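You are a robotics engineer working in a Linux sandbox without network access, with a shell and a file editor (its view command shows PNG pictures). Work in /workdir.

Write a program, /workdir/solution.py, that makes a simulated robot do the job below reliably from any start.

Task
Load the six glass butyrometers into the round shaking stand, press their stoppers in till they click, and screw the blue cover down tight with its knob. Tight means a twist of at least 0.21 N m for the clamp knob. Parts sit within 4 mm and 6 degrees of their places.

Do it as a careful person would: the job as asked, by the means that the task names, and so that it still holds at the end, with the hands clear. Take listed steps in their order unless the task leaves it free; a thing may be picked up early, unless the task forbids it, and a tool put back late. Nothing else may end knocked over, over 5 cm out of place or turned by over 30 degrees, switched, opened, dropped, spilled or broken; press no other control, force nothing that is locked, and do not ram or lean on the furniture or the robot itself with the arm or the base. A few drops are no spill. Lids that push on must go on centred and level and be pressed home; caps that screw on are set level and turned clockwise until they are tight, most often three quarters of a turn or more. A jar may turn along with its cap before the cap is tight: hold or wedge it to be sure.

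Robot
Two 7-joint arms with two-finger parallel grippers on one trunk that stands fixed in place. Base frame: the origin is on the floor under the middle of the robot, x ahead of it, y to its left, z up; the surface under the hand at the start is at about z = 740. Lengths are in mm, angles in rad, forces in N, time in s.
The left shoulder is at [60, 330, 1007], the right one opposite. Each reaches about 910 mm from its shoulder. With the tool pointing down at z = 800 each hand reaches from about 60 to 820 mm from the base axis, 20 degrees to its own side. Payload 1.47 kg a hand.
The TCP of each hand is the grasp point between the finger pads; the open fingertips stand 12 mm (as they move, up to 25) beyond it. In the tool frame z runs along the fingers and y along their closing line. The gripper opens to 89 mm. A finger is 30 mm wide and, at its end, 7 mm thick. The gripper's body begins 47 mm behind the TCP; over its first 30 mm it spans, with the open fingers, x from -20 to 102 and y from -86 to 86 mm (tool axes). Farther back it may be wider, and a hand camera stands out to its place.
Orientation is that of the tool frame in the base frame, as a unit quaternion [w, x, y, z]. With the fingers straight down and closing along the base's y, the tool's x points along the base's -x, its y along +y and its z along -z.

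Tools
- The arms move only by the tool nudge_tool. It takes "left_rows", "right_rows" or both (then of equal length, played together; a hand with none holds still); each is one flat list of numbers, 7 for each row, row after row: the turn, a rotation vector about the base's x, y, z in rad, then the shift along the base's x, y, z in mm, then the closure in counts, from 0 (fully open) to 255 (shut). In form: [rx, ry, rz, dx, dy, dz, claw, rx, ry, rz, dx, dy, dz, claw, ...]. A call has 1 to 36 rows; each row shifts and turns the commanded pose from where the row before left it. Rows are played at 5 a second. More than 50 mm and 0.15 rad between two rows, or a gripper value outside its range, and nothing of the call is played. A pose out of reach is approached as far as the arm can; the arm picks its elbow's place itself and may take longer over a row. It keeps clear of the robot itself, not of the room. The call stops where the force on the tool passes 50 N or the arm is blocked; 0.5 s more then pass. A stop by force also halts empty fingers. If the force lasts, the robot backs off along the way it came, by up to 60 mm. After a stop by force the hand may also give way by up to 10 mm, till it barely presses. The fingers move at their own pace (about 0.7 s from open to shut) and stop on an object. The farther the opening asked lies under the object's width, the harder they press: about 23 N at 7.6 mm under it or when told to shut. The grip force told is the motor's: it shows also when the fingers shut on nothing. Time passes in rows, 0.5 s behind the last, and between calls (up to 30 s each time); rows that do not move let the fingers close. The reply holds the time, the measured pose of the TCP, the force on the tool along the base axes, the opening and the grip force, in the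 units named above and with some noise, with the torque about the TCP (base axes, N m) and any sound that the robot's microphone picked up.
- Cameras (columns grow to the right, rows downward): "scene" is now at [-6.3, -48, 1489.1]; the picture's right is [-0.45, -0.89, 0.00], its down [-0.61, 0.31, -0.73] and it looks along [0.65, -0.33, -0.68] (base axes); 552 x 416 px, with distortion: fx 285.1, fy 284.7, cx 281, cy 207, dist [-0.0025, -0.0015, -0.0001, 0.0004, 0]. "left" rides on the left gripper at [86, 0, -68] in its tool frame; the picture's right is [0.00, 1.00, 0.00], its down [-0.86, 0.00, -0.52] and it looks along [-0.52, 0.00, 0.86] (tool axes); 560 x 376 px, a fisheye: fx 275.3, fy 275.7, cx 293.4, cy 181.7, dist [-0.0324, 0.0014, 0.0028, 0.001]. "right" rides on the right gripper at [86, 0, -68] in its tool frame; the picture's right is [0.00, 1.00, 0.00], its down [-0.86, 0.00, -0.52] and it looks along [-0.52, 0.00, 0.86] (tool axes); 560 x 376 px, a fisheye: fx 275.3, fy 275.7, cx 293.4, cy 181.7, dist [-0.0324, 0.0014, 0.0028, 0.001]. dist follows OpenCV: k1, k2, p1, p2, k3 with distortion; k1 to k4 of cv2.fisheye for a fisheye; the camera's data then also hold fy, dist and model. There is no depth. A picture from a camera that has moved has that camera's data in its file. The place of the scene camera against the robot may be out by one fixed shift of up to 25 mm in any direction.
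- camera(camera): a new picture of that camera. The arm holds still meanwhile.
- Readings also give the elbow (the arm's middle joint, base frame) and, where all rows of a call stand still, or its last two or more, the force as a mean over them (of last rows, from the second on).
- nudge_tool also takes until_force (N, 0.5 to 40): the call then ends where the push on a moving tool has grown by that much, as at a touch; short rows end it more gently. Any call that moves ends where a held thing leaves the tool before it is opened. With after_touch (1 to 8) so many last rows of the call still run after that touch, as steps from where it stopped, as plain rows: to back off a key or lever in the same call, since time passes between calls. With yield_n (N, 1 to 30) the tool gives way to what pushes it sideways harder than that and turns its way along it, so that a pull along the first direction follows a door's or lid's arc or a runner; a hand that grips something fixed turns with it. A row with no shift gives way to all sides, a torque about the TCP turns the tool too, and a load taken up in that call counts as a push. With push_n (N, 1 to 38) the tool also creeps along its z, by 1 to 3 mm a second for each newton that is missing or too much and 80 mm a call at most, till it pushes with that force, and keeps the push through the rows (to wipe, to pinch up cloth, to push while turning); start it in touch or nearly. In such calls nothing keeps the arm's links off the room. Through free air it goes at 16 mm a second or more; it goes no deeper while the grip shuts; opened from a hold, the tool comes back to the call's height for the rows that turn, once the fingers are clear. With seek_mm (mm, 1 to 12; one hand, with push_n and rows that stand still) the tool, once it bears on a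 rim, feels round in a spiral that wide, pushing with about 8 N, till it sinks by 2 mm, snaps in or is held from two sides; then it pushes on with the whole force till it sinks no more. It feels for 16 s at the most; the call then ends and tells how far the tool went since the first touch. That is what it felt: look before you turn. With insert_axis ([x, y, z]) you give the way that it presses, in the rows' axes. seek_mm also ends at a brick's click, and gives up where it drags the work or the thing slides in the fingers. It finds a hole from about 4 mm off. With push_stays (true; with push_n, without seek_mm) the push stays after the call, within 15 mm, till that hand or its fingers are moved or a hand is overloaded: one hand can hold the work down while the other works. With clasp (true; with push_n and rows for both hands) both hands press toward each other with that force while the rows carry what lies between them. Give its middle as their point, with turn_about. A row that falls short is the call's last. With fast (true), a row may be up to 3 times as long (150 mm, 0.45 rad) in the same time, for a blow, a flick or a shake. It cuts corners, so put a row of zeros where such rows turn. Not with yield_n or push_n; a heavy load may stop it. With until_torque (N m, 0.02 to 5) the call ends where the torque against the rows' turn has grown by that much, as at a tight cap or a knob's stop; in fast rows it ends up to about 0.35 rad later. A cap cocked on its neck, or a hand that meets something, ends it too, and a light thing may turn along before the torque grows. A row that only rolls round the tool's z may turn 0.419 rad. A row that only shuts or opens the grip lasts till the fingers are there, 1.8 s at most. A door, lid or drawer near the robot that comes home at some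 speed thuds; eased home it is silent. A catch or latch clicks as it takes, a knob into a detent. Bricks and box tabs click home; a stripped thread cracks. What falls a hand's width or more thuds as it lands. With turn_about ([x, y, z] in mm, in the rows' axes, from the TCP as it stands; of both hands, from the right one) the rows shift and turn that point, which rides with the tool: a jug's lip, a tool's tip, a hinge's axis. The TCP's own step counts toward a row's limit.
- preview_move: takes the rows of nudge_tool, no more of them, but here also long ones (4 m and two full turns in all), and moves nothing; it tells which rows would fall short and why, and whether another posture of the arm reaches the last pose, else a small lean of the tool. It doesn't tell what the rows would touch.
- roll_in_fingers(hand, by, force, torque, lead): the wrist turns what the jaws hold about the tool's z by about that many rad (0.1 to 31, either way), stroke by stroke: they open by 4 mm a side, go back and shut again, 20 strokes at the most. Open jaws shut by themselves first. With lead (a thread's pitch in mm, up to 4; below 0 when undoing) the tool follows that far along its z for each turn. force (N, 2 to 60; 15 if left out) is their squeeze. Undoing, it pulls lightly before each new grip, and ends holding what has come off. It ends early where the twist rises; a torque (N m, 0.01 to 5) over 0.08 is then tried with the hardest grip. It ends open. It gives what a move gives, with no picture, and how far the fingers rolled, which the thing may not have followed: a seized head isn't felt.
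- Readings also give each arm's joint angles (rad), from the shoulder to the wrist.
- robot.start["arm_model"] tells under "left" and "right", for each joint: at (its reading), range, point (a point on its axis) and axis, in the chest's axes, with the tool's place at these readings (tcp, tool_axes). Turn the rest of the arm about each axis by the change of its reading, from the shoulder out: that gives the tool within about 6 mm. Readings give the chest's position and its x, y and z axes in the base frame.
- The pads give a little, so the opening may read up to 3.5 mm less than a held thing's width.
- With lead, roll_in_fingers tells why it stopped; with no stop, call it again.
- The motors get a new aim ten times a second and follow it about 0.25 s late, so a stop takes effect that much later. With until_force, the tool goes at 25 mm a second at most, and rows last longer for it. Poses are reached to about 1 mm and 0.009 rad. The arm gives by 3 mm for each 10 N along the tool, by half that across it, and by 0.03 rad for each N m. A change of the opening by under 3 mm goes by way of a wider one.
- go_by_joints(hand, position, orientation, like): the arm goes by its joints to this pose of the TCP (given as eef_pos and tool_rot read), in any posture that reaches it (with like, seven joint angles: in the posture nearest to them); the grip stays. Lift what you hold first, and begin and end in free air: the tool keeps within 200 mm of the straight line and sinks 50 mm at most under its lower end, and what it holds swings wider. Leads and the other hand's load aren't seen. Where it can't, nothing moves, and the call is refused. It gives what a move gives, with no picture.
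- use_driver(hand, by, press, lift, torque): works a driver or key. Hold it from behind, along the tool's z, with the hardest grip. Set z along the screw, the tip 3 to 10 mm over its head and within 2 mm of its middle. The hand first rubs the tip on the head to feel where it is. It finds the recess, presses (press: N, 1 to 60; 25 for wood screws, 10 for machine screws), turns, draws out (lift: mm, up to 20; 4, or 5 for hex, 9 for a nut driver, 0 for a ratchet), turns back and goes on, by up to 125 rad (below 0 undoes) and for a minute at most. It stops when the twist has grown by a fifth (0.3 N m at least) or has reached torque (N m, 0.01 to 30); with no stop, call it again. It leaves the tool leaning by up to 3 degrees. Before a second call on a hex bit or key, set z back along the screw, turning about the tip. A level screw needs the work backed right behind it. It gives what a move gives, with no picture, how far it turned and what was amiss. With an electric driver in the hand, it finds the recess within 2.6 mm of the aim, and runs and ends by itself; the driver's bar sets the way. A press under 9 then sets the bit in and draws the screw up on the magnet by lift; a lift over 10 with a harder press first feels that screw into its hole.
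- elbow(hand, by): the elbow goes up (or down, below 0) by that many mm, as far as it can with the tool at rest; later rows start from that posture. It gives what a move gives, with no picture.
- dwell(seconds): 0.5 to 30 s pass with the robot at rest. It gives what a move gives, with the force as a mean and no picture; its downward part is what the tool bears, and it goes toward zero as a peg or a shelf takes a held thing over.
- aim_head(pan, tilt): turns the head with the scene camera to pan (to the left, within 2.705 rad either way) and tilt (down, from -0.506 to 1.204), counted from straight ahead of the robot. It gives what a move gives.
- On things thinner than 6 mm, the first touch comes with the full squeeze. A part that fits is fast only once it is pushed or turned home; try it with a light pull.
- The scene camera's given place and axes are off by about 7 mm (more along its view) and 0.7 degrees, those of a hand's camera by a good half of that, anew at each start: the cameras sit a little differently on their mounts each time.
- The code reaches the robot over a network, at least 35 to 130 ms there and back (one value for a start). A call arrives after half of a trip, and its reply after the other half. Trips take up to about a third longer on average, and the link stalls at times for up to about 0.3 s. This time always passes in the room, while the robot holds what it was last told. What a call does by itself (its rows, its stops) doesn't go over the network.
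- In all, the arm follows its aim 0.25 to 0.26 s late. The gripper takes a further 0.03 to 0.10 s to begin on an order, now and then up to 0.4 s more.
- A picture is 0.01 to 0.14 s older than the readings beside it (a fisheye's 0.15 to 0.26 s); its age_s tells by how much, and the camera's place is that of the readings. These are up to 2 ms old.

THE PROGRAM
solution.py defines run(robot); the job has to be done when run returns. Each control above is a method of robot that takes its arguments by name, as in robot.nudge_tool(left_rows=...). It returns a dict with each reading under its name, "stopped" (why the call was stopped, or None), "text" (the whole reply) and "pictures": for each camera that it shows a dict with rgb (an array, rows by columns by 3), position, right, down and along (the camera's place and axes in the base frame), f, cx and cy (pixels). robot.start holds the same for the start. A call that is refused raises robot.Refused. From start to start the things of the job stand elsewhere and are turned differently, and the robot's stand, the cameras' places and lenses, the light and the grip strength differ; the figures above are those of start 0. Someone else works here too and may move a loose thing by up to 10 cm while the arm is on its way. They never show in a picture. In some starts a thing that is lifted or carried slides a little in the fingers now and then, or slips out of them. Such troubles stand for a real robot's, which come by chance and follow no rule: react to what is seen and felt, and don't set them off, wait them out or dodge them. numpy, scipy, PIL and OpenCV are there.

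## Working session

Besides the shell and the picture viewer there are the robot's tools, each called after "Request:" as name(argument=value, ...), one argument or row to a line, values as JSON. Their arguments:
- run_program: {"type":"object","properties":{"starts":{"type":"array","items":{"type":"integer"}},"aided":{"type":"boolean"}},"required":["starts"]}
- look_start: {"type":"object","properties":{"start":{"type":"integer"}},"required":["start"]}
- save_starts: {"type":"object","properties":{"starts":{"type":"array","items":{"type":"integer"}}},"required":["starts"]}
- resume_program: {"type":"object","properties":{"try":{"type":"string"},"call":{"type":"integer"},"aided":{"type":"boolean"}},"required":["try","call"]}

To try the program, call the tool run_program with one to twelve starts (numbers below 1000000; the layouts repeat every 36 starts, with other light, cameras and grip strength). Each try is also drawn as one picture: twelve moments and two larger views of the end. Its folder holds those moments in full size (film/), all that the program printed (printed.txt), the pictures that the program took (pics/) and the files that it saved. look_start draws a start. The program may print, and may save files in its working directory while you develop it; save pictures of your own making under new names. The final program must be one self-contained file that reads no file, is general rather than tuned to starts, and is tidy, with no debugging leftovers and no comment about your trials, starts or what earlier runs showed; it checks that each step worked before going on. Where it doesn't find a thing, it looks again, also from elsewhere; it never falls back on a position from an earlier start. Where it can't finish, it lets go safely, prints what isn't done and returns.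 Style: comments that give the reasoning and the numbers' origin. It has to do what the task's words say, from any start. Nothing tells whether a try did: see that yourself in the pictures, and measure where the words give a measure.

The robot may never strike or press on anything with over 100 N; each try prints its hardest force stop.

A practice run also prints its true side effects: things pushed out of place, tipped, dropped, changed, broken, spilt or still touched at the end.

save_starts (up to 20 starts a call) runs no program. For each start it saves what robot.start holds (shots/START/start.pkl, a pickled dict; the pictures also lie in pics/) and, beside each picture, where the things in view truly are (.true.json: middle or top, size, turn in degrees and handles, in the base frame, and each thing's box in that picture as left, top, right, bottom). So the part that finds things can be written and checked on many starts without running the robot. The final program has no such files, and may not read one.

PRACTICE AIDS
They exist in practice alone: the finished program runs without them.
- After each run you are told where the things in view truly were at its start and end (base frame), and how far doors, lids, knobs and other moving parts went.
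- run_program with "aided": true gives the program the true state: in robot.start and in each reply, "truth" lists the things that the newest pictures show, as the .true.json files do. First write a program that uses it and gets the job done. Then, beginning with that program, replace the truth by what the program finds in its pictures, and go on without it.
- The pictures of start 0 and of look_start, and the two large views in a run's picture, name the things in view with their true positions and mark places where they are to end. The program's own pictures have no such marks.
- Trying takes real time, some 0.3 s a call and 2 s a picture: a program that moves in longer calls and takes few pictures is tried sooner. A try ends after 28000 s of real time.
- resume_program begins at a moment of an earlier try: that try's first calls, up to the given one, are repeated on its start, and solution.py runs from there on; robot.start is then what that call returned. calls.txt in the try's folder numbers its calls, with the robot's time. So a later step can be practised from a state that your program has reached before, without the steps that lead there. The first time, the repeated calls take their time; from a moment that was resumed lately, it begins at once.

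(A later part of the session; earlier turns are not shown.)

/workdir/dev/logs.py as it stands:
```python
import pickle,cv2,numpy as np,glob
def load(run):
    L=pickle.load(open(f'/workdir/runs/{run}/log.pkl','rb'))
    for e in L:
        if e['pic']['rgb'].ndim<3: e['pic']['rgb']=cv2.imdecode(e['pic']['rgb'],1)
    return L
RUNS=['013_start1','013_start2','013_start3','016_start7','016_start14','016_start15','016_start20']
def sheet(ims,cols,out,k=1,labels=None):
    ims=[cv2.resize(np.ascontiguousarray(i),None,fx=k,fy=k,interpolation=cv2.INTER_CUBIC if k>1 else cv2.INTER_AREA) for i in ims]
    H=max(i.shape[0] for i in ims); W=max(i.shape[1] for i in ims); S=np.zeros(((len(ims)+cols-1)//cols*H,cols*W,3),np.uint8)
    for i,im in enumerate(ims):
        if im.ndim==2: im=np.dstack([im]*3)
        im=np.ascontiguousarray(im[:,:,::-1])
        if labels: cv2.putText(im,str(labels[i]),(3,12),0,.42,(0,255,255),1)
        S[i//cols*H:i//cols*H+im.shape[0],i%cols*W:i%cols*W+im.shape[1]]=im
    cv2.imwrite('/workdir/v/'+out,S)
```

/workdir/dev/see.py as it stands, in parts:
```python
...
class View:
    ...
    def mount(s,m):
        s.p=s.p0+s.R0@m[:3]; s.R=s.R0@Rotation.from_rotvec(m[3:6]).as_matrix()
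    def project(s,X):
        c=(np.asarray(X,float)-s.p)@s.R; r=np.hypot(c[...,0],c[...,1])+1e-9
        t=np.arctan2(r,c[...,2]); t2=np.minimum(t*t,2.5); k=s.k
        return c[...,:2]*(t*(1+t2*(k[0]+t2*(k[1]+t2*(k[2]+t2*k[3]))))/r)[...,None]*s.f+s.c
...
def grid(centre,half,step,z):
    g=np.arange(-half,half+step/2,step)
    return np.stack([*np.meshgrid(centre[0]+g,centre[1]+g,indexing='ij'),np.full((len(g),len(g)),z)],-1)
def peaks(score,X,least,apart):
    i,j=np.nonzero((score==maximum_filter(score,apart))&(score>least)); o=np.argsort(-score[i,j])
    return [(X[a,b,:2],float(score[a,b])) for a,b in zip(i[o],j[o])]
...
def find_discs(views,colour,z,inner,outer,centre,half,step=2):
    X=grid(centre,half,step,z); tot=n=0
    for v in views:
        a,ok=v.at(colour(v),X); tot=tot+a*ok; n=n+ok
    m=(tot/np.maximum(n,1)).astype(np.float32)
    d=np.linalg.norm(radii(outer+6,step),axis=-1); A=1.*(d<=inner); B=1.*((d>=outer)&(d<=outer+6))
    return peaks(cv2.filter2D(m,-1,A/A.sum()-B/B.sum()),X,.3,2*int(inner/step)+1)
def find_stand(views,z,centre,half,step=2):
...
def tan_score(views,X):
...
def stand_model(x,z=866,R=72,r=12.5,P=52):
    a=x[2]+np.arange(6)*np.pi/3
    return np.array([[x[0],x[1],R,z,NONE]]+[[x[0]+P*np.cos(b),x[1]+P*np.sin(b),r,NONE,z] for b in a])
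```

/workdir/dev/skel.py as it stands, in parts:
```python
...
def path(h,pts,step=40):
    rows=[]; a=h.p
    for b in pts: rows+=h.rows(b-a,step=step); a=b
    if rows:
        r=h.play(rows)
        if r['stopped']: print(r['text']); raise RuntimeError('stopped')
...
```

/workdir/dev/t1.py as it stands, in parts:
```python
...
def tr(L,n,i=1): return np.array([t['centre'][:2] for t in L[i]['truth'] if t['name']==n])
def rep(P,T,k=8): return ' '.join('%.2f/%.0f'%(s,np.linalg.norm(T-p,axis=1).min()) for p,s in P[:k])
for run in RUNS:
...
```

```bash
cd /workdir; ls runs/016_start14; cat runs/016_start14/out.txt | cut -c1-220 | head -150; python - <<'E'
import sys; sys.path.insert(0,'dev')
from logs import *
L=load('016_start14')
for i,e in enumerate(L): print(i,e['tag'],e['p'],e['w'])
print({k:v for k,v in L[0]['pic'].items() if k!='rgb'})
for t in L[1]['truth']: print(t)
E
```

```text
calls.txt
film
film.png
log.pkl
out.txt
pics
printed.txt
solution.py
LEFT [ 538.8   69.2 1071.3] [-0.773, 0.719, 0.942, 2.073, 1.574, 1.522, 0.576] 13.2 None
TUBE 0 -60 30 29 7
  HELD grip butyrometer [   2.   -1. -103.] tilt 1 yaw -135.0 w 18.4 t 55.8 
  HELD lift butyrometer [   2.   -1. -103.] tilt 1 yaw -135.0 w 18.4 t 57.4 
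  HELD up butyrometer [   1.   -1. -103.] tilt 1 yaw -135.0 w 18.4 t 60.1 
  HELD over butyrometer [   1.   -0. -103.] tilt 1 yaw -135.0 w 18.4 t 64.5 
top [ -0.   -0.6 935.8]
  HELD down butyrometer [   2.   -1. -103.] tilt 1 yaw -135.0 w 18.1 t 77.9 stopped in row 12 (right hand): the force on the tool changed by as much as was 
TUBE 1 -20 20 26 5
  HELD grip butyrometer [   1.   -0. -104.] tilt 0 yaw -135.0 w 17.0 t 92.8 
  HELD lift butyrometer [   1.   -0. -104.] tilt 0 yaw -135.0 w 17.0 t 94.3 
  HELD up butyrometer [   1.   -0. -106.] tilt 0 yaw -134.0 w 17.0 t 97.0 
  HELD over butyrometer [   1.    0. -106.] tilt 0 yaw -134.0 w 17.0 t 101.4 
top [  0.8  -0.3 937.7]
  HELD down butyrometer [   0.   -1. -105.] tilt 0 yaw -134.0 w 17.0 t 113.2 stopped in row 12 (right hand): the force on the tool changed by as much as was 
TUBE 2 -30 15 54 14
  HELD grip butyrometer [   1.    0. -102.] tilt 0 yaw -135.0 w 17.1 t 126.0 
  HELD lift butyrometer [   1.   -2. -127.] tilt 0 yaw -139.0 w 0.0 t 127.5 
LOST butyrometer
  HELD grip butyrometer [  -0.   -0. -102.] tilt 0 yaw -139.0 w 17.1 t 139.2 
  HELD lift butyrometer [  -0.   -0. -102.] tilt 0 yaw -139.0 w 16.7 t 140.8 
  HELD up butyrometer [  -0.   -0. -102.] tilt 0 yaw -139.0 w 16.7 t 143.5 
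  HELD over butyrometer [   0.    1. -103.] tilt 0 yaw -139.0 w 16.7 t 147.9 
top [  0.6   0.  935.9]
  HELD down butyrometer [   1.   -0. -102.] tilt 0 yaw -139.0 w 16.7 t 161.4 stopped in row 12 (right hand): the force on the tool changed by as much as was 
TUBE 3 20 30 81 12
  HELD grip butyrometer [   1.    0. -103.] tilt 0 yaw -135.0 w 18.0 t 177.2 
  HELD lift butyrometer [   1.    1. -104.] tilt 0 yaw -135.0 w 18.0 t 178.8 
  HELD up butyrometer [   1.    1. -104.] tilt 0 yaw -135.0 w 18.0 t 181.5 
  HELD over butyrometer [   1.    1. -103.] tilt 0 yaw -135.0 w 18.0 t 185.9 
top [  0.2   0.6 936.2]
  HELD down butyrometer [   1.    0. -104.] tilt 0 yaw -135.0 w 18.0 t 199.5 stopped in row 13 (right hand): the force on the tool changed by as much as was 
TUBE 4 30 10 62 14
  HELD grip butyrometer [   0.    0. -102.] tilt 0 yaw -135.0 w 16.9 t 213.2 
  HELD lift butyrometer [  -0.    0. -101.] tilt 0 yaw -135.0 w 16.9 t 214.8 
  HELD up butyrometer [   0.   -0. -101.] tilt 0 yaw -135.0 w 16.9 t 217.5 
  HELD over butyrometer [  -1.   -0. -101.] tilt 0 yaw -135.0 w 16.9 t 222.1 
top [  1.    0.6 935.8]
  HELD down butyrometer [  -0.    0. -101.] tilt 0 yaw -135.0 w 16.9 t 238.5 stopped in row 11 (right hand): the force on the tool changed by as much as was 
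TUBE 5 -20 10 58 12
  HELD grip butyrometer [   0.   -0. -101.] tilt 0 yaw -135.0 w 16.8 t 253.3 
  HELD lift butyrometer [   0.    0. -102.] tilt 0 yaw -135.0 w 16.8 t 254.9 
  HELD up butyrometer [   0.    0. -102.] tilt 0 yaw -135.0 w 16.8 t 257.6 
  HELD over butyrometer [   0.   -0. -102.] tilt 0 yaw -135.0 w 16.8 t 262.2 
top [  0.2   0.7 936. ]
  HELD down butyrometer [   0.    0. -101.] tilt 0 yaw -135.0 w 16.8 t 276.6 stopped in row 13 (right hand): the force on the tool changed by as much as was 
STOPPER 0 0 15
  HELD grip rubber stopper [  0.   0. -29.] tilt 1 yaw -134.0 w 19.5 t 292.7 
  HELD lift rubber stopper [  0.   0. -29.] tilt 1 yaw -134.0 w 19.5 t 294.3 
  HELD over rubber stopper [  0.  -0. -32.] tilt 0 yaw -124.0 w 19.5 t 303.0 
SLID [-0.13002973  0.44171815 -2.20209495]
top [ -0.9  -0.1 950. ] True
STOPPER 1 -20 20
  HELD grip rubber stopper [  1.  -0. -29.] tilt 4 yaw -134.0 w 20.0 t 324.8 
  HELD lift rubber stopper [  1.  -1. -29.] tilt 4 yaw -134.0 w 20.0 t 326.4 
  HELD over rubber stopper [  1.  -1. -29.] tilt 4 yaw -145.0 w 20.0 t 333.3 
top [ -1.3   0.4 948.6] True
STOPPER 2 -20 10
  HELD grip rubber stopper [  0.  -0. -27.] tilt 0 yaw -135.0 w 19.7 t 352.7 
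  HELD lift rubber stopper [  0.  -0. -27.] tilt 0 yaw -135.0 w 19.7 t 354.3 
  HELD over rubber stopper [  0.  -0. -26.] tilt 0 yaw -145.0 w 19.7 t 360.5 
top [  0.8   0.9 950.1] True
STOPPER 3 -40 15
  HELD grip rubber stopper [  0.   0. -28.] tilt 0 yaw -135.0 w 19.7 t 380.3 
  HELD lift rubber stopper [  1.  -0. -29.] tilt 0 yaw -135.0 w 19.7 t 381.9 
  HELD over rubber stopper [  1.  -0. -29.] tilt 0 yaw -165.0 w 19.7 t 391.7 
top [ -1.    0.8 950.2] True
STOPPER 4 0 10
  HELD grip rubber stopper [  1.  -0. -28.] tilt 0 yaw -135.0 w 19.5 t 414.4 
  HELD lift rubber stopper [  2.  -0. -27.] tilt 0 yaw -135.0 w 19.5 t 416.0 
  HELD over rubber stopper [  1.   0. -27.] tilt 0 yaw -125.0 w 19.5 t 422.0 
top [  0.6  -0.2 949.6] True
STOPPER 5 -20 10
  HELD grip rubber stopper [  0.  -0. -28.] tilt 0 yaw -135.0 w 19.6 t 444.5 
  HELD lift rubber stopper [  0.   0. -28.] tilt 0 yaw -135.0 w 19.6 t 446.1 
  HELD over rubber stopper [ -0.   0. -28.] tilt 0 yaw -145.0 w 19.6 t 452.5 
top [ -0.2  -1.3 949.7] True
COVER -20 45 48.25434574682299 55.90711161595164 53.379752549497994
  HELD grip stand cover [  6.  -2. -23.] tilt 0 yaw -149.0 w 31.7 t 478.4 
  HELD lift stand cover [  6.  -2. -23.] tilt 0 yaw -149.0 w 31.7 t 480.2 
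  HELD look stand cover [  6.   0. -23.] tilt 0 yaw -129.0 w 31.7 t 487.7 
q [-0.97, -0.904, 1.051, 1.911, 0.757, 0.946, 0.007] [-23.3, -129.1, 1209.4]
  HELD over stand cover [  6.  -1. -23.] tilt 0 yaw -143.0 w 31.7 t 493.0 
TOP [  0.4   1.  975.2] [-1.1 -0.3  1.2]
{'name': 'stand cover', 'centre': [711.0, -431.0, 960.0], 'size': [145.0, 144.0, 30.0], 'yaw': -143.0, 'tilt': 0, 'foot_top_z': [945.0, 975.0]} -143.0
KNOB 0 25 40.99825421858168 190.94493454441508 164.03822931203638
  HELD grip clamp knob [  1.   0. -22.] tilt 0 yaw -136.0 w 31.8 t 517.2 
  HELD lift clamp knob [  1.  -0. -23.] tilt 0 yaw -136.0 w 31.8 t 518.8 
  HELD grip clamp knob [ -0.  -0. -19.] tilt 0 yaw -116.0 w 32.1 t 549.0 
  HELD lift clamp knob [ -0.   1. -20.] tilt 0 yaw -116.0 w 32.1 t 550.6 
  HELD over clamp knob [  0.   0. -20.] tilt 0 yaw -116.0 w 32.1 t 560.1 
TOP [   0.4    0.9 1006.1] [ 2.1  2.  -0.1]
roll 629.8 [ 711.3 -431.5 1011.3] fingers rolled: 19.199 | strokes: 7
[([711.0, -432.0, 865.0], -143.0), ([711.0, -431.0, 960.0], -143.0), ([711.0, -432.0, 991.0], -136.0)]
roll 690.9 [ 712.1 -432.  1009.4] fingers rolled: 15.708 | strokes: 6
[([711.0, -432.0, 865.0], -143.0), ([711.0, -432.0, 960.0], -143.0), ([711.0, -432.0, 988.0], 44.0)]
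roll 716.5 [ 711.4 -431.7 1008.6] fingers rolled: 2.356 | strokes: 3 | stopped: the twist at the wrist rose to the torque asked for
[([711.0, -432.0, 865.0], -143.0), ([712.0, -432.0, 960.0], -143.0), ([711.0, -432.0, 987.0], -132.0)]
END 720.4
0 survey [ 471.3 -472.1 1128.7] 88.8
1 survey [ 560.6 -352.  1130.1] 88.8
2 survey [ 635.8 -227.7 1121. ] 88.8
3 calib [ 632.6 -417.  1044. ] 88.8
4 calib [ 689.2 -457.1 1047.1] 88.8
5 calib [ 570.7 -482.6 1042.8] 88.8
6 calib [ 636.2 -322.  1047.5] 88.8
7 calib [ 698.9 -394.1 1045.8] 88.8
8 calib [ 682.  -435.5 1106.2] 88.8
9 hover butyrometer [ 606.9 -551.2  989.7] 35.8
10 held tube [ 608.1 -552.3 1084.3] 18.4
11 over hole [ 750.  -399.7 1084. ] 18.4
12 loaded [ 749.9 -399.   993.7] 32.0
13 hover butyrometer [ 555.1 -498.3  989. ] 35.9
14 held tube [ 555.1 -498.5 1085.9] 17.0
15 over hole [ 759.1 -451.  1085.7] 17.0
16 loaded [ 759.  -451.7  995.8] 31.8
17 hover butyrometer [ 501.4 -444.9  988. ] 35.9
18 lost [ 500.7 -444.3  967.7] 0.0
19 hover butyrometer [ 501.9 -444.6  987.3] 35.8
20 held tube [ 503.1 -444.8 1080.5] 16.7
21 over hole [ 705.7 -378.7 1080.6] 16.7
22 loaded [ 704.9 -378.7  992.5] 32.5
23 hover butyrometer [ 546.2 -611.7  989.6] 36.2
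24 held tube [ 546.6 -611.3 1083. ] 18.0
25 over hole [ 715.3 -483.7 1081.3] 18.0
26 loaded [ 717.3 -483.1  994.6] 31.7
27 hover butyrometer [ 495.  -560.   987.2] 36.1
28 held tube [ 497.9 -559.8 1081.3] 16.9
29 over hole [ 662.6 -413.7 1082.4] 16.9
30 loaded [ 664.5 -411.8  991.8] 31.7
31 hover butyrometer [ 441.5 -506.3  986.9] 35.5
32 held tube [ 443.8 -504.1 1080.8] 16.8
33 over hole [ 666.9 -463.7 1080. ] 16.8
34 loaded [ 669.5 -462.2  994.1] 32.0
35 hover rubber stopper [ 645.4 -170.6  832.6] 34.2
36 over neck [ 753.  -399.8 1004.6] 19.5
37 hover rubber stopper [ 688.1 -128.9  833.3] 33.6
38 over neck [ 758.6 -452.7 1005.3] 20.0
39 hover rubber stopper [ 681.1 -208.5  832.3] 33.7
40 over neck [ 704.7 -379.6 1000.5] 19.7
41 hover rubber stopper [ 724.5 -166.5  832. ] 33.5
42 over neck [ 717.1 -482.7 1002.8] 19.7
43 hover rubber stopper [ 718.9 -244.3  831.3] 33.8
44 over neck [ 661.7 -411.  1001.8] 19.5
45 hover rubber stopper [ 761.2 -202.2  831.4] 33.5
46 over neck [ 669.3 -462.5 1000.7] 19.6
47 stoppered [ 643.4 -407.9 1055.7] 31.7
48 hover stand cover [ 855.1 -281.8  823.2] 47.4
49 held cover [ 855.  -281.8  801.9] 31.7
50 held cover high [ 534.   -71.3 1198.8] 31.7
51 underside [ 538.7   70.  1070.6] 88.7
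52 over stud [ 703.8 -431.7 1049.7] 31.7
53 cover on [ 706.2 -430.7 1027.4] 45.9
54 hover clamp knob [800.4 -99.1 818.7] 48.2
55 held knob [ 800.3 -100.7  799.1] 31.8
56 hover clamp knob [ 560.5 -259.   815.7] 48.0
57 held knob [ 561.3 -258.7  796.4] 32.1
58 knob over [ 711.5 -433.5 1027.7] 32.1
59 rolled [ 711.3 -431.5 1011.2] 47.9
60 rolled [ 712.1 -432.  1009.4] 47.9
61 rolled [ 711.4 -431.8 1008.6] 48.5
62 end [ 711.7 -431.2 1038.8] 48.5
{'position': array([ 505.3, -492.7, 1231.4]), 'right': array([-0.5043, -0.8635,  0.0037]), 'down': array([-0.8635,  0.5043,  0.0041]), 'along': array([-0.0054, -0.0011, -1.    ]), 'f': 275.3, 'cx': 293.4, 'cy': 181.7, 'fy': 275.7, 'dist': array([-0.0324,  0.0014,  0.0028,  0.001 ]), 'model': 'fisheye', 'age_s': 0.258}
{'name': 'shaking stand', 'centre': [711.0, -432.0, 865.0], 'size': [150.0, 150.0, 250.0], 'yaw': -143.0, 'tilt': 0, 'foot_top_z': [740.0, 990.0]}
{'name': 'butyrometer', 'centre': [502.0, -445.0, 841.0], 'size': [24.0, 24.0, 190.0], 'yaw': -135.0, 'tilt': 0, 'foot_top_z': [746.0, 936.0]}
{'name': 'butyrometer', 'centre': [442.0, -506.0, 841.0], 'size': [24.0, 24.0, 190.0], 'yaw': -135.0, 'tilt': 0, 'foot_top_z': [746.0, 936.0]}
{'name': 'butyrometer', 'centre': [555.0, -499.0, 841.0], 'size': [24.0, 24.0, 190.0], 'yaw': -135.0, 'tilt': 0, 'foot_top_z': [746.0, 936.0]}
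{'name': 'butyrometer', 'centre': [495.0, -559.0, 841.0], 'size': [24.0, 24.0, 190.0], 'yaw': -135.0, 'tilt': 0, 'foot_top_z': [746.0, 936.0]}
{'name': 'butyrometer', 'centre': [608.0, -552.0, 841.0], 'size': [24.0, 24.0, 190.0], 'yaw': -135.0, 'tilt': 0, 'foot_top_z': [746.0, 936.0]}
{'name': 'butyrometer', 'centre': [548.0, -612.0, 841.0], 'size': [24.0, 24.0, 190.0], 'yaw': -135.0, 'tilt': 0, 'foot_top_z': [746.0, 936.0]}
{'name': 'stand cover', 'centre': [861.0, -284.0, 755.0], 'size': [145.0, 144.0, 30.0], 'yaw': -149.0, 'tilt': 0, 'foot_top_z': [740.0, 770.0]}
{'name': 'rubber stopper', 'centre': [646.0, -172.0, 759.0], 'size': [20.0, 20.0, 26.0], 'yaw': -135.0, 'tilt': 0, 'foot_top_z': [746.0, 772.0]}
{'name': 'rubber stopper', 'centre': [688.0, -129.0, 759.0], 'size': [20.0, 20.0, 26.0], 'yaw': -135.0, 'tilt': 0, 'foot_top_z': [746.0, 772.0]}
{'name': 'rubber stopper', 'centre': [682.0, -209.0, 759.0], 'size': [20.0, 20.0, 26.0], 'yaw': -135.0, 'tilt': 0, 'foot_top_z': [746.0, 772.0]}
{'name': 'rubber stopper', 'centre': [725.0, -166.0, 759.0], 'size': [20.0, 20.0, 26.0], 'yaw': -135.0, 'tilt': 0, 'foot_top_z': [746.0, 772.0]}
{'name': 'rubber stopper', 'centre': [719.0, -245.0, 759.0], 'size': [20.0, 20.0, 26.0], 'yaw': -135.0, 'tilt': 0, 'foot_top_z': [746.0, 772.0]}
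{'name': 'rubber stopper', 'centre': [762.0, -203.0, 759.0], 'size': [20.0, 20.0, 26.0], 'yaw': -135.0, 'tilt': 0, 'foot_top_z': [746.0, 772.0]}
{'name': 'clamp knob', 'centre': [801.0, -99.0, 751.0], 'size': [32.0, 32.0, 23.0], 'yaw': -136.0, 'tilt': 0, 'foot_top_z': [740.0, 763.0]}
```

```bash
cd /workdir/dev; python - <<'E'
from logs import *
L=load('016_start14')
sheet([e['pic']['rgb'] for e in L[:12]],3,'a.png',1,[f"{i} {e['tag']}" for i,e in enumerate(L[:12])])
E
```

```text
(no output)
```

View /workdir/v/a.png

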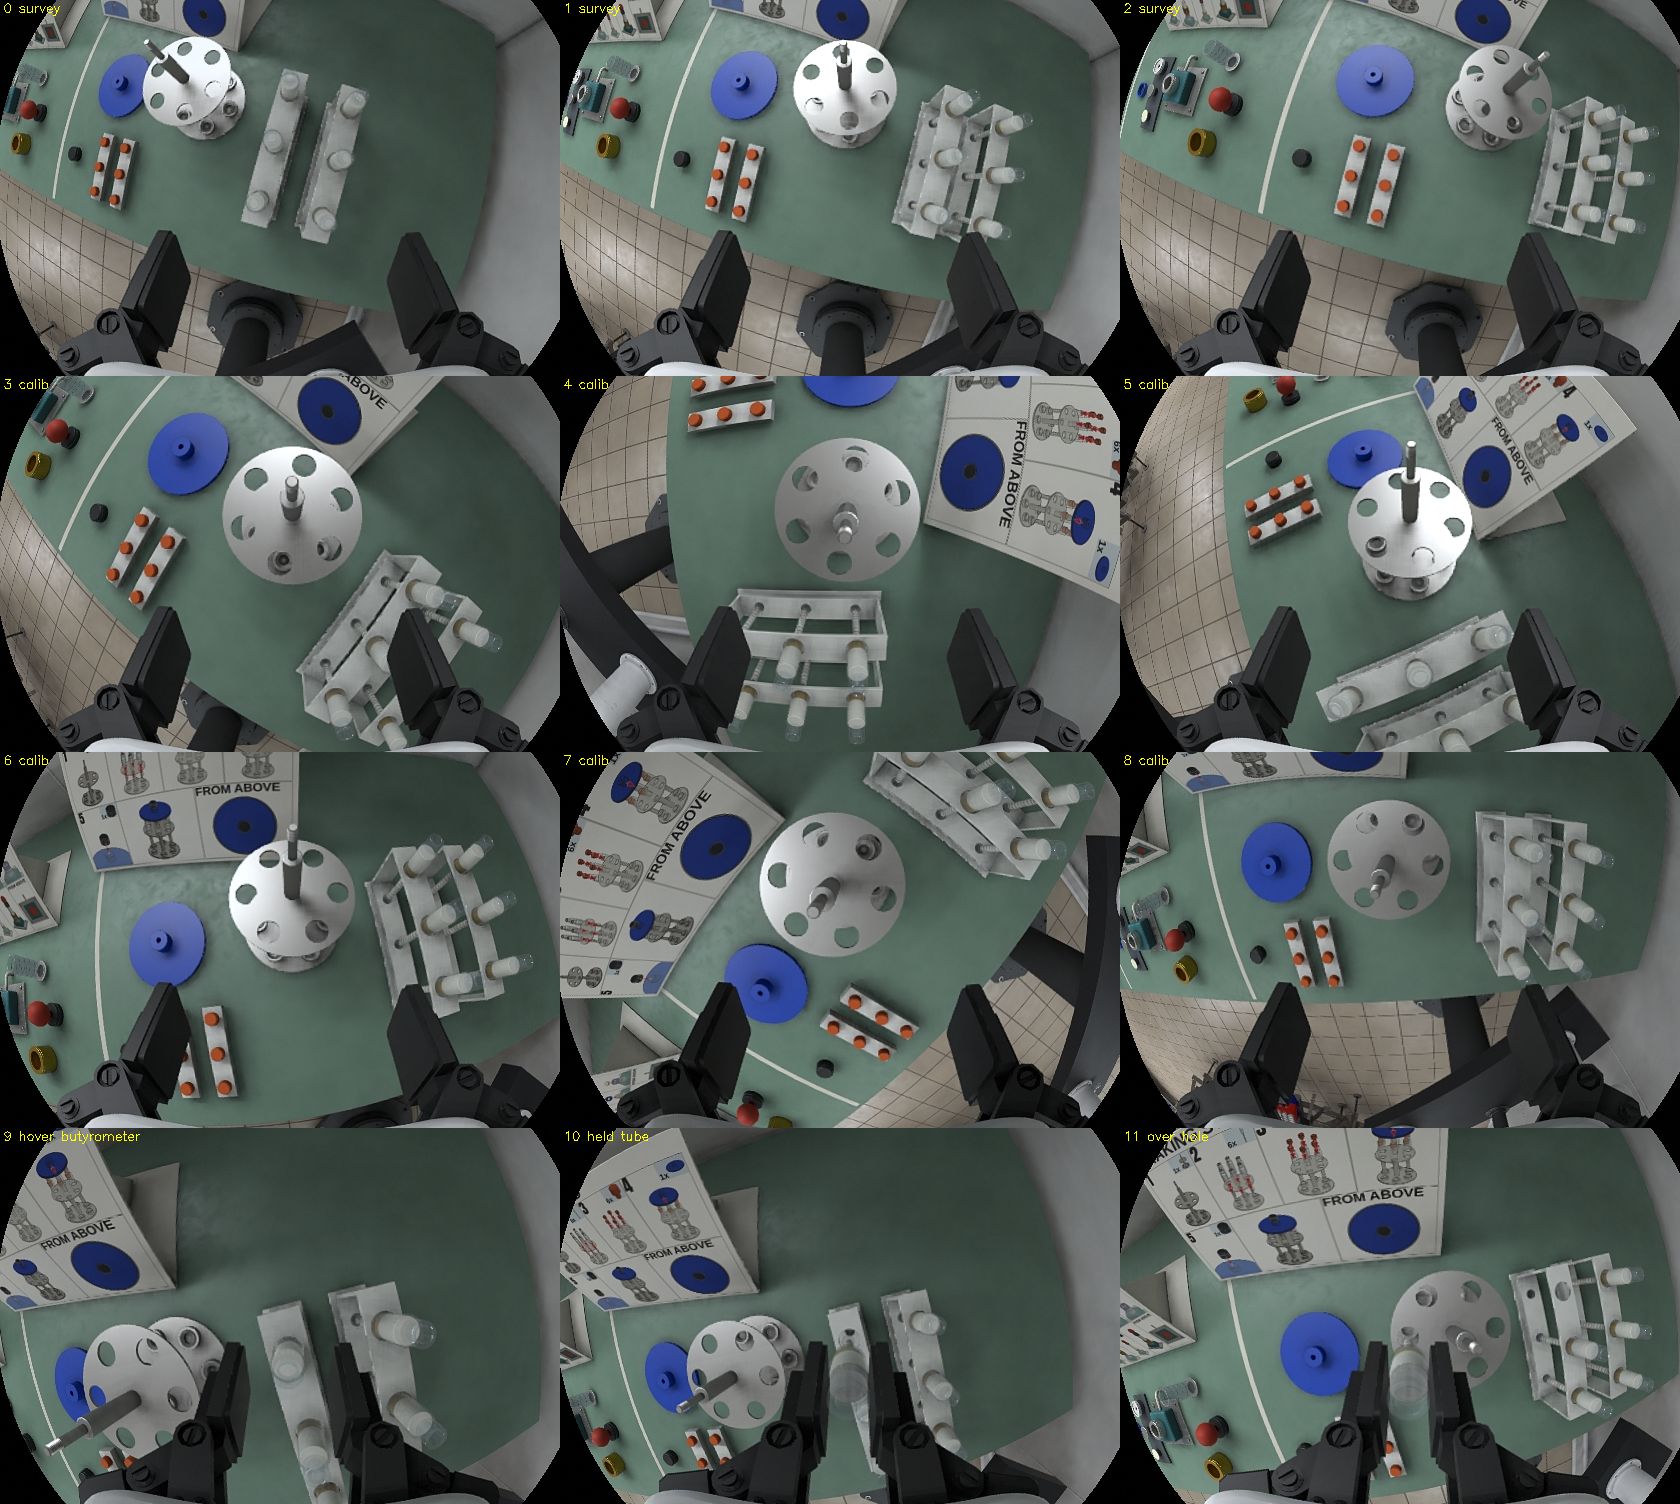

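```bash
cd /workdir/dev; cat > t2.py <<'E'
from logs import *; from see import *; import time
np.set_printoptions(suppress=True,linewidth=220,precision=2)
def tr(L,n,i=1): return np.array([t['centre'][:2] for t in L[i]['truth'] if t['name']==n])
M={}
for run in RUNS:
    L=load(run); t0=time.time(); V=[View(e['pic'],e['p'],e['R'],e['w']) for e in L[:9]]; c=(660,-350)
    st=[t for t in L[1]['truth'] if t['name']=='shaking stand'][0]
    x,s,s2=find_stand(V[:3],866,c,380)
    # per-view start
    xs=[]
    for v in V:
        a,s,s2=find_stand([v],866,x[:2],100); b,sup=fit([v],stand_model,a,(3,2)); xs.append(b); 
    xs=np.array(xs); print(run,(xs[:,:2]-st['centre'][:2]).T,(np.degrees(xs[:,2])-st['yaw']+30)%60-30,round(time.time()-t0,1),sep='\n')
E
python t2.py
```

```text
013_start1
[[ 4.38  4.87  5.17  1.54 -6.04 -2.89  7.66  9.56  7.08]
 [10.71 10.12  9.88 10.2   7.09  9.42  6.86  0.26  7.83]]
[ 0.16 -0.02  0.29  0.12  0.01  0.36  0.15  0.25 -0.2 ]
1.6
013_start2
[[ 4.44  3.87  2.77  4.84  5.71  7.61  1.27 -4.3   1.33]
 [-3.61 -4.24 -4.53 -2.31  3.95  1.41 -6.12 -3.93 -5.08]]
[-0.19 -0.17 -0.19 -0.32 -0.28  0.29 -0.44 -0.26 -0.36]
1.6
013_start3
[[-3.25 -1.32  1.31  0.72 -3.96 -4.18  0.44  6.56  3.91]
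 [ 0.26  4.14  7.21  1.67 -1.74  0.74  2.98 -0.3   3.67]]
[ 0.63  1.61 -0.27  0.62 -0.07 -0.26 -0.1  -0.17  0.63]
1.6
016_start7
[[ 4.27  4.99  5.29  3.57 -0.92  2.88  4.64  2.71  4.74]
 [ 1.25  1.88  2.48  3.91  5.16  5.6  -0.18 -1.94  0.12]]
[ 0.55 -0.02  0.17  0.18  0.01  0.24 -0.07  0.12  0.02]
1.5
016_start14
[[ 9.32  6.08  2.85  3.17 -0.42  2.13  4.32  2.66  4.64]
 [ 3.48  1.25  1.03  1.67  3.05  3.32 -0.55 -3.54 -0.42]]
[-1.14 -1.07 -0.85 -0.48 -1.08  0.02 -0.78 -0.81 -0.96]
1.6
016_start15
[[ 7.38  8.26  8.62  7.51  2.59  7.26  7.59  2.65  7.59]
 [-2.41 -1.17 -0.78  1.92  5.71  5.35 -4.64 -5.65 -3.59]]
[ 0.11 -0.17 -0.05 -0.21 -0.48 -0.11 -0.16  0.02 -0.18]
1.5
016_start20
[[-3.6  -2.51 -0.58  0.44 -0.24  0.42 -1.17 -1.27 -2.16]
 [-3.92 -1.64  0.59 -1.65 -2.13 -1.67 -0.84  1.71 -0.36]]
[-0.12 -0.28  0.09 -0.18 -0.16  0.05  0.01  0.14  0.03]
1.6
```

```bash
cd /workdir/dev; cat > t2.py <<'E'
from logs import *; from see import *; import time,pickle
np.set_printoptions(suppress=True,linewidth=220,precision=2)
def tr(L,n,i=1): return np.array([t['centre'][:2] for t in L[i]['truth'] if t['name']==n])
def rough(V,x):
    marks=lambda x: np.c_[stand_model(x)[1:,:2],np.full(6,866)]
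    obs=[]
    for v in V:
        a,s,s2=find_stand([v],866,x[:2],100); a[2]=x[2]+(a[2]-x[2]+np.pi/6)%(np.pi/3)-np.pi/6; obs.append(v.project(marks(a)))
    def res(y):
        out=[]
        for v,o in zip(V,obs): v.mount(y[3:]); out.append((v.project(marks(y))-o).ravel())
        return np.r_[np.concatenate(out),y[3:6]/4,y[6:]/.007]
    y=least_squares(res,np.r_[x,np.zeros(6)],loss='cauchy',f_scale=2,x_scale='jac').x; res(y); return y
M={}
for run in RUNS:
    L=load(run); t0=time.time(); V=[View(e['pic'],e['p'],e['R'],e['w']) for e in L[:9]]; c=(660,-350)
    st=[t for t in L[1]['truth'] if t['name']=='shaking stand'][0]
    x,s,s2=find_stand(V[:3],866,c,380); y=rough(V,x)
    def rep(tag,y,*a): print(run,tag,y[:2]-st['centre'][:2],round((np.degrees(y[2])-st['yaw']+30)%60-30,1),y[-6:-3],np.degrees(y[-3:]),*a,round(time.time()-t0,1))
    rep('rough',y)
    y,sup=fit(V,stand_model,y,(3,2,1.5),True); rep('stand',y,round(sup,2),round(fit.med,2))
    y2,sup=fit(V,lambda x:stand_model(x,*x[3:7]),np.r_[y[:3],866,72,12.5,52,y[3:]],(2,1.5),True); rep('free ',y2,round(sup,2),round(fit.med,2),y2[3:7])
    for v in V: v.mount(y[3:])
    cv=find_discs(V,blue,749,66,80,c,380)[0][0]; S=np.array([p for p,s in find_discs(V,orange,767,7,15,c,380)[:6]])
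    def model(x):
        z=x[17:]
        return np.vstack([stand_model(x,*z[:4]),[x[3],x[4],z[4],z[5],z[6]],np.c_[x[5:17].reshape(6,2),np.tile(z[7:10],(6,1))]])
    y3,sup=fit(V,model,np.r_[y[:3],cv,S.ravel(),866,72,12.5,52,72,749,742,10,772,759,y[3:]],(2,1.5,1.5),True); rep('all  ',y3,round(sup,2),round(fit.med,2),y3[17:-6])
    T=tr(L,'rubber stopper',2); E=np.array([p-T[np.linalg.norm(T-p,axis=1).argmin()] for p in y3[5:17].reshape(6,2)]); print('    cover',y3[3:5]-tr(L,'stand cover')[0],'stoppers',E.mean(0),E.std(0))
    M[run]=y3[-6:]
pickle.dump(M,open('mounts.pkl','wb'))
E
python t2.py
```

```text
013_start1 rough [0.66 1.36] 0.5 [ 8.34  1.18 -0.61] [0.22 0.11 0.32] 1.5
013_start1 stand [0.67 1.28] -0.1 [7.17 0.06 0.46] [0.14 0.29 0.3 ] 0.83 0.17 1.7
013_start1 free  [0.64 1.26] -0.1 [ 7.09  0.45 -0.68] [0.18 0.31 0.29] 0.83 0.14 [866.14  72.31  12.32  52.15] 1.8
013_start1 all   [0.67 1.23] -0.1 [ 7.27  0.98 -0.78] [0.28 0.28 0.27] 0.88 0.16 [866.4   72.29  12.35  52.16  71.68 748.32 747.86   9.27 770.24 760.11] 2.5
    cover [0.27 1.57] stoppers [-0.11  1.15] [0.27 0.29]
013_start2 rough [-0.43  1.54] 0.3 [-2.19  5.64  0.88] [-0.1  -0.03 -0.3 ] 1.4
013_start2 stand [-0.54  1.55] -0.1 [-2.81  5.29  1.98] [-0.09  0.03 -0.15] 0.87 0.15 1.6
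013_start2 free  [-0.53  1.54] -0.1 [-2.83  5.42  1.58] [-0.08  0.03 -0.14] 0.88 0.15 [866.11  72.1   12.49  52.05] 1.7
013_start2 all   [-0.55  1.51] -0.1 [-2.85  5.51  1.29] [-0.07  0.03 -0.13] 0.92 0.16 [866.21  72.15  12.49  52.09  71.43 748.88 747.73   9.57 770.88 758.81] 2.6
    cover [-0.38  1.26] stoppers [-0.13  1.47] [0.32 0.33]
013_start3 rough [ 0.   -1.87] -1.0 [ 4.55 -1.69 -3.04] [-0.06  0.03  0.41] 1.4
013_start3 stand [-0.14 -0.95] 0.1 [ 3.99 -1.44 -9.73] [-0.23  0.01  0.32] 0.89 0.14 1.6
013_start3 free  [-0.14 -0.96] 0.0 [ 4.02 -1.42 -9.98] [-0.24  0.01  0.33] 0.89 0.14 [866.04  72.07  12.44  52.01] 1.7
013_start3 all   [-0.17 -1.02] 0.0 [ 3.83 -1.21 -9.99] [-0.2   0.05  0.32] 0.92 0.16 [866.1   72.06  12.44  52.01  71.68 747.3  746.96   9.57 770.33 758.75] 2.3
    cover [ 1.17 -1.03] stoppers [-0.07 -1.1 ] [0.37 0.36]
016_start7 rough [-0.23  1.15] 1.0 [ 4.18  0.03 -0.7 ] [-0.63 -0.12  0.  ] 1.4
016_start7 stand [-0.31  1.21] 0.0 [ 3.87  0.45 -2.55] [-0.62 -0.12  0.06] 0.85 0.14 1.6
016_start7 free  [-0.34  1.19] 0.1 [ 3.85  0.76 -3.36] [-0.59 -0.11  0.06] 0.86 0.13 [866.25  72.17  12.36  52.  ] 1.6
016_start7 all   [-0.33  1.18] 0.1 [ 3.91  1.04 -3.56] [-0.54 -0.12  0.05] 0.88 0.15 [866.37  72.21  12.37  52.02  71.05 749.18 746.93   9.4  771.28 759.69] 2.6
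    cover [-0.04  2.15] stoppers [-0.69  1.53] [0.37 0.27]
016_start14 rough [-0.04 -0.62] -0.6 [1.31 0.87 1.88] [-0.26  0.56 -0.38] 1.4
016_start14 stand [ 0.3  -0.58] -0.4 [0.92 0.8  5.05] [-0.06  0.65 -0.47] 0.9 0.17 1.5
016_start14 free  [ 0.28 -0.61] -0.3 [0.92 1.01 4.09] [-0.04  0.66 -0.49] 0.9 0.15 [866.48  72.17  12.51  52.13] 1.6
016_start14 all   [ 0.3  -0.65] -0.3 [0.93 1.59 4.46] [ 0.08  0.66 -0.49] 0.91 0.17 [866.66  72.07  12.49  52.05  71.69 748.42 747.77   9.67 770.87 758.82] 2.3
    cover [ 0.42 -0.71] stoppers [-0.42 -0.91] [0.33 0.37]
016_start15 rough [0.87 0.08] 0.7 [ 4.39  1.44 -1.04] [-0.94 -0.35  0.22] 1.3
016_start15 stand [0.79 0.12] -0.1 [ 3.11  4.13 -2.47] [-0.51 -0.1   0.04] 0.86 0.17 1.5
016_start15 free  [0.76 0.07] -0.2 [ 3.05  4.76 -3.36] [-0.42 -0.07  0.04] 0.88 0.16 [866.54  72.13  12.41  51.99] 1.6
016_start15 all   [ 0.75 -0.04] -0.1 [ 2.73  5.68 -3.73] [-0.27  0.01 -0.01] 0.91 0.19 [866.78  72.2   12.44  52.06  71.78 747.88 747.35   9.48 770.66 759.37] 2.3
    cover [1.36 1.16] stoppers [0.39 0.53] [0.36 0.31]
016_start20 rough [ 0.37 -0.11] 0.8 [-1.57  1.59 -1.74] [ 0.31 -0.1   0.02] 1.3
016_start20 stand [-0.01  0.06] 0.0 [-1.91 -0.64 -5.87] [-0.26 -0.    0.01] 0.87 0.18 1.5
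016_start20 free  [-0.03 -0.04] -0.0 [-2.19 -0.26 -7.65] [-0.23  0.07 -0.02] 0.88 0.14 [866.49  72.37  12.34  52.22] 1.6
016_start20 all   [-0.   -0.04] -0.0 [-1.9   0.32 -7.34] [-0.11  0.02 -0.03] 0.91 0.14 [866.72  72.28  12.36  52.18  72.04 747.36 748.85   9.32 770.25 760.55] 2.2
    cover [-0.07  0.33] stoppers [-0.81 -0.04] [0.3  0.28]
```

```bash
cd /workdir/dev; cat > t3.py <<'E'
from logs import *; from see import *; import time,pickle
np.set_printoptions(suppress=True,linewidth=220,precision=2)
def tr(L,n,i=1): return np.array([t['centre'][:2] for t in L[i]['truth'] if t['name']==n])
M=pickle.load(open('mounts.pkl','rb')); ims=[]
def rep(P,T,k=8): return ' '.join('%.2f/%.0f'%(s,np.linalg.norm(T-p,axis=1).min()) for p,s in P[:k])
for run in RUNS:
    L=load(run); V=[View(e['pic'],e['p'],e['R'],e['w'],M[run]) for e in L[:10]]; c=(660,-350); T=tr(L,'butyrometer')
    X=grid(c,380,2,866); t0=time.time(); print('  tube',rep(peaks(tan_score(V[:9],X),X,.04,11),T,10),round(time.time()-t0,1))
    t=T[np.linalg.norm(T-[555,-499],axis=1).argmin()]
    for i in (0,1,2,4,6,8,9):
        v=V[i]; u=v.project([*t,885]); im=cv2.getRectSubPix(v.rgb,(60,60),tuple(u)); im=cv2.resize(im,None,fx=4,fy=4,interpolation=cv2.INTER_CUBIC); ims.append(im)
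sheet(ims,7,'a.png',1)
E
python t3.py 2>&1 | grep -v Warn
```

```text
  tube 0.17/136 0.16/2 0.16/1 0.15/2 0.14/150 0.14/2 0.12/1 0.11/0 0.10/554 0.10/601 0.5
  tube 0.17/4 0.16/3 0.15/3 0.14/206 0.14/3 0.14/187 0.12/0 0.12/1 0.10/555 0.10/575 0.4
  tube 0.19/3 0.16/4 0.15/162 0.15/3 0.14/2 0.13/2 0.13/3 0.13/180 0.10/560 0.10/558 0.4
  tube 0.16/2 0.15/1 0.15/2 0.15/198 0.13/181 0.13/3 0.11/1 0.11/0 0.10/633 0.10/635 0.5
  tube 0.24/4 0.20/3 0.18/4 0.18/4 0.16/3 0.16/2 0.13/229 0.10/214 0.10/537 0.10/598 0.4
  tube 0.27/3 0.23/3 0.22/2 0.20/175 0.19/2 0.19/1 0.19/2 0.11/550 0.10/599 0.10/565 0.4
  tube 0.21/128 0.20/4 0.20/4 0.18/1 0.17/2 0.17/3 0.16/3 0.16/607 0.13/566 0.12/570 0.4
```

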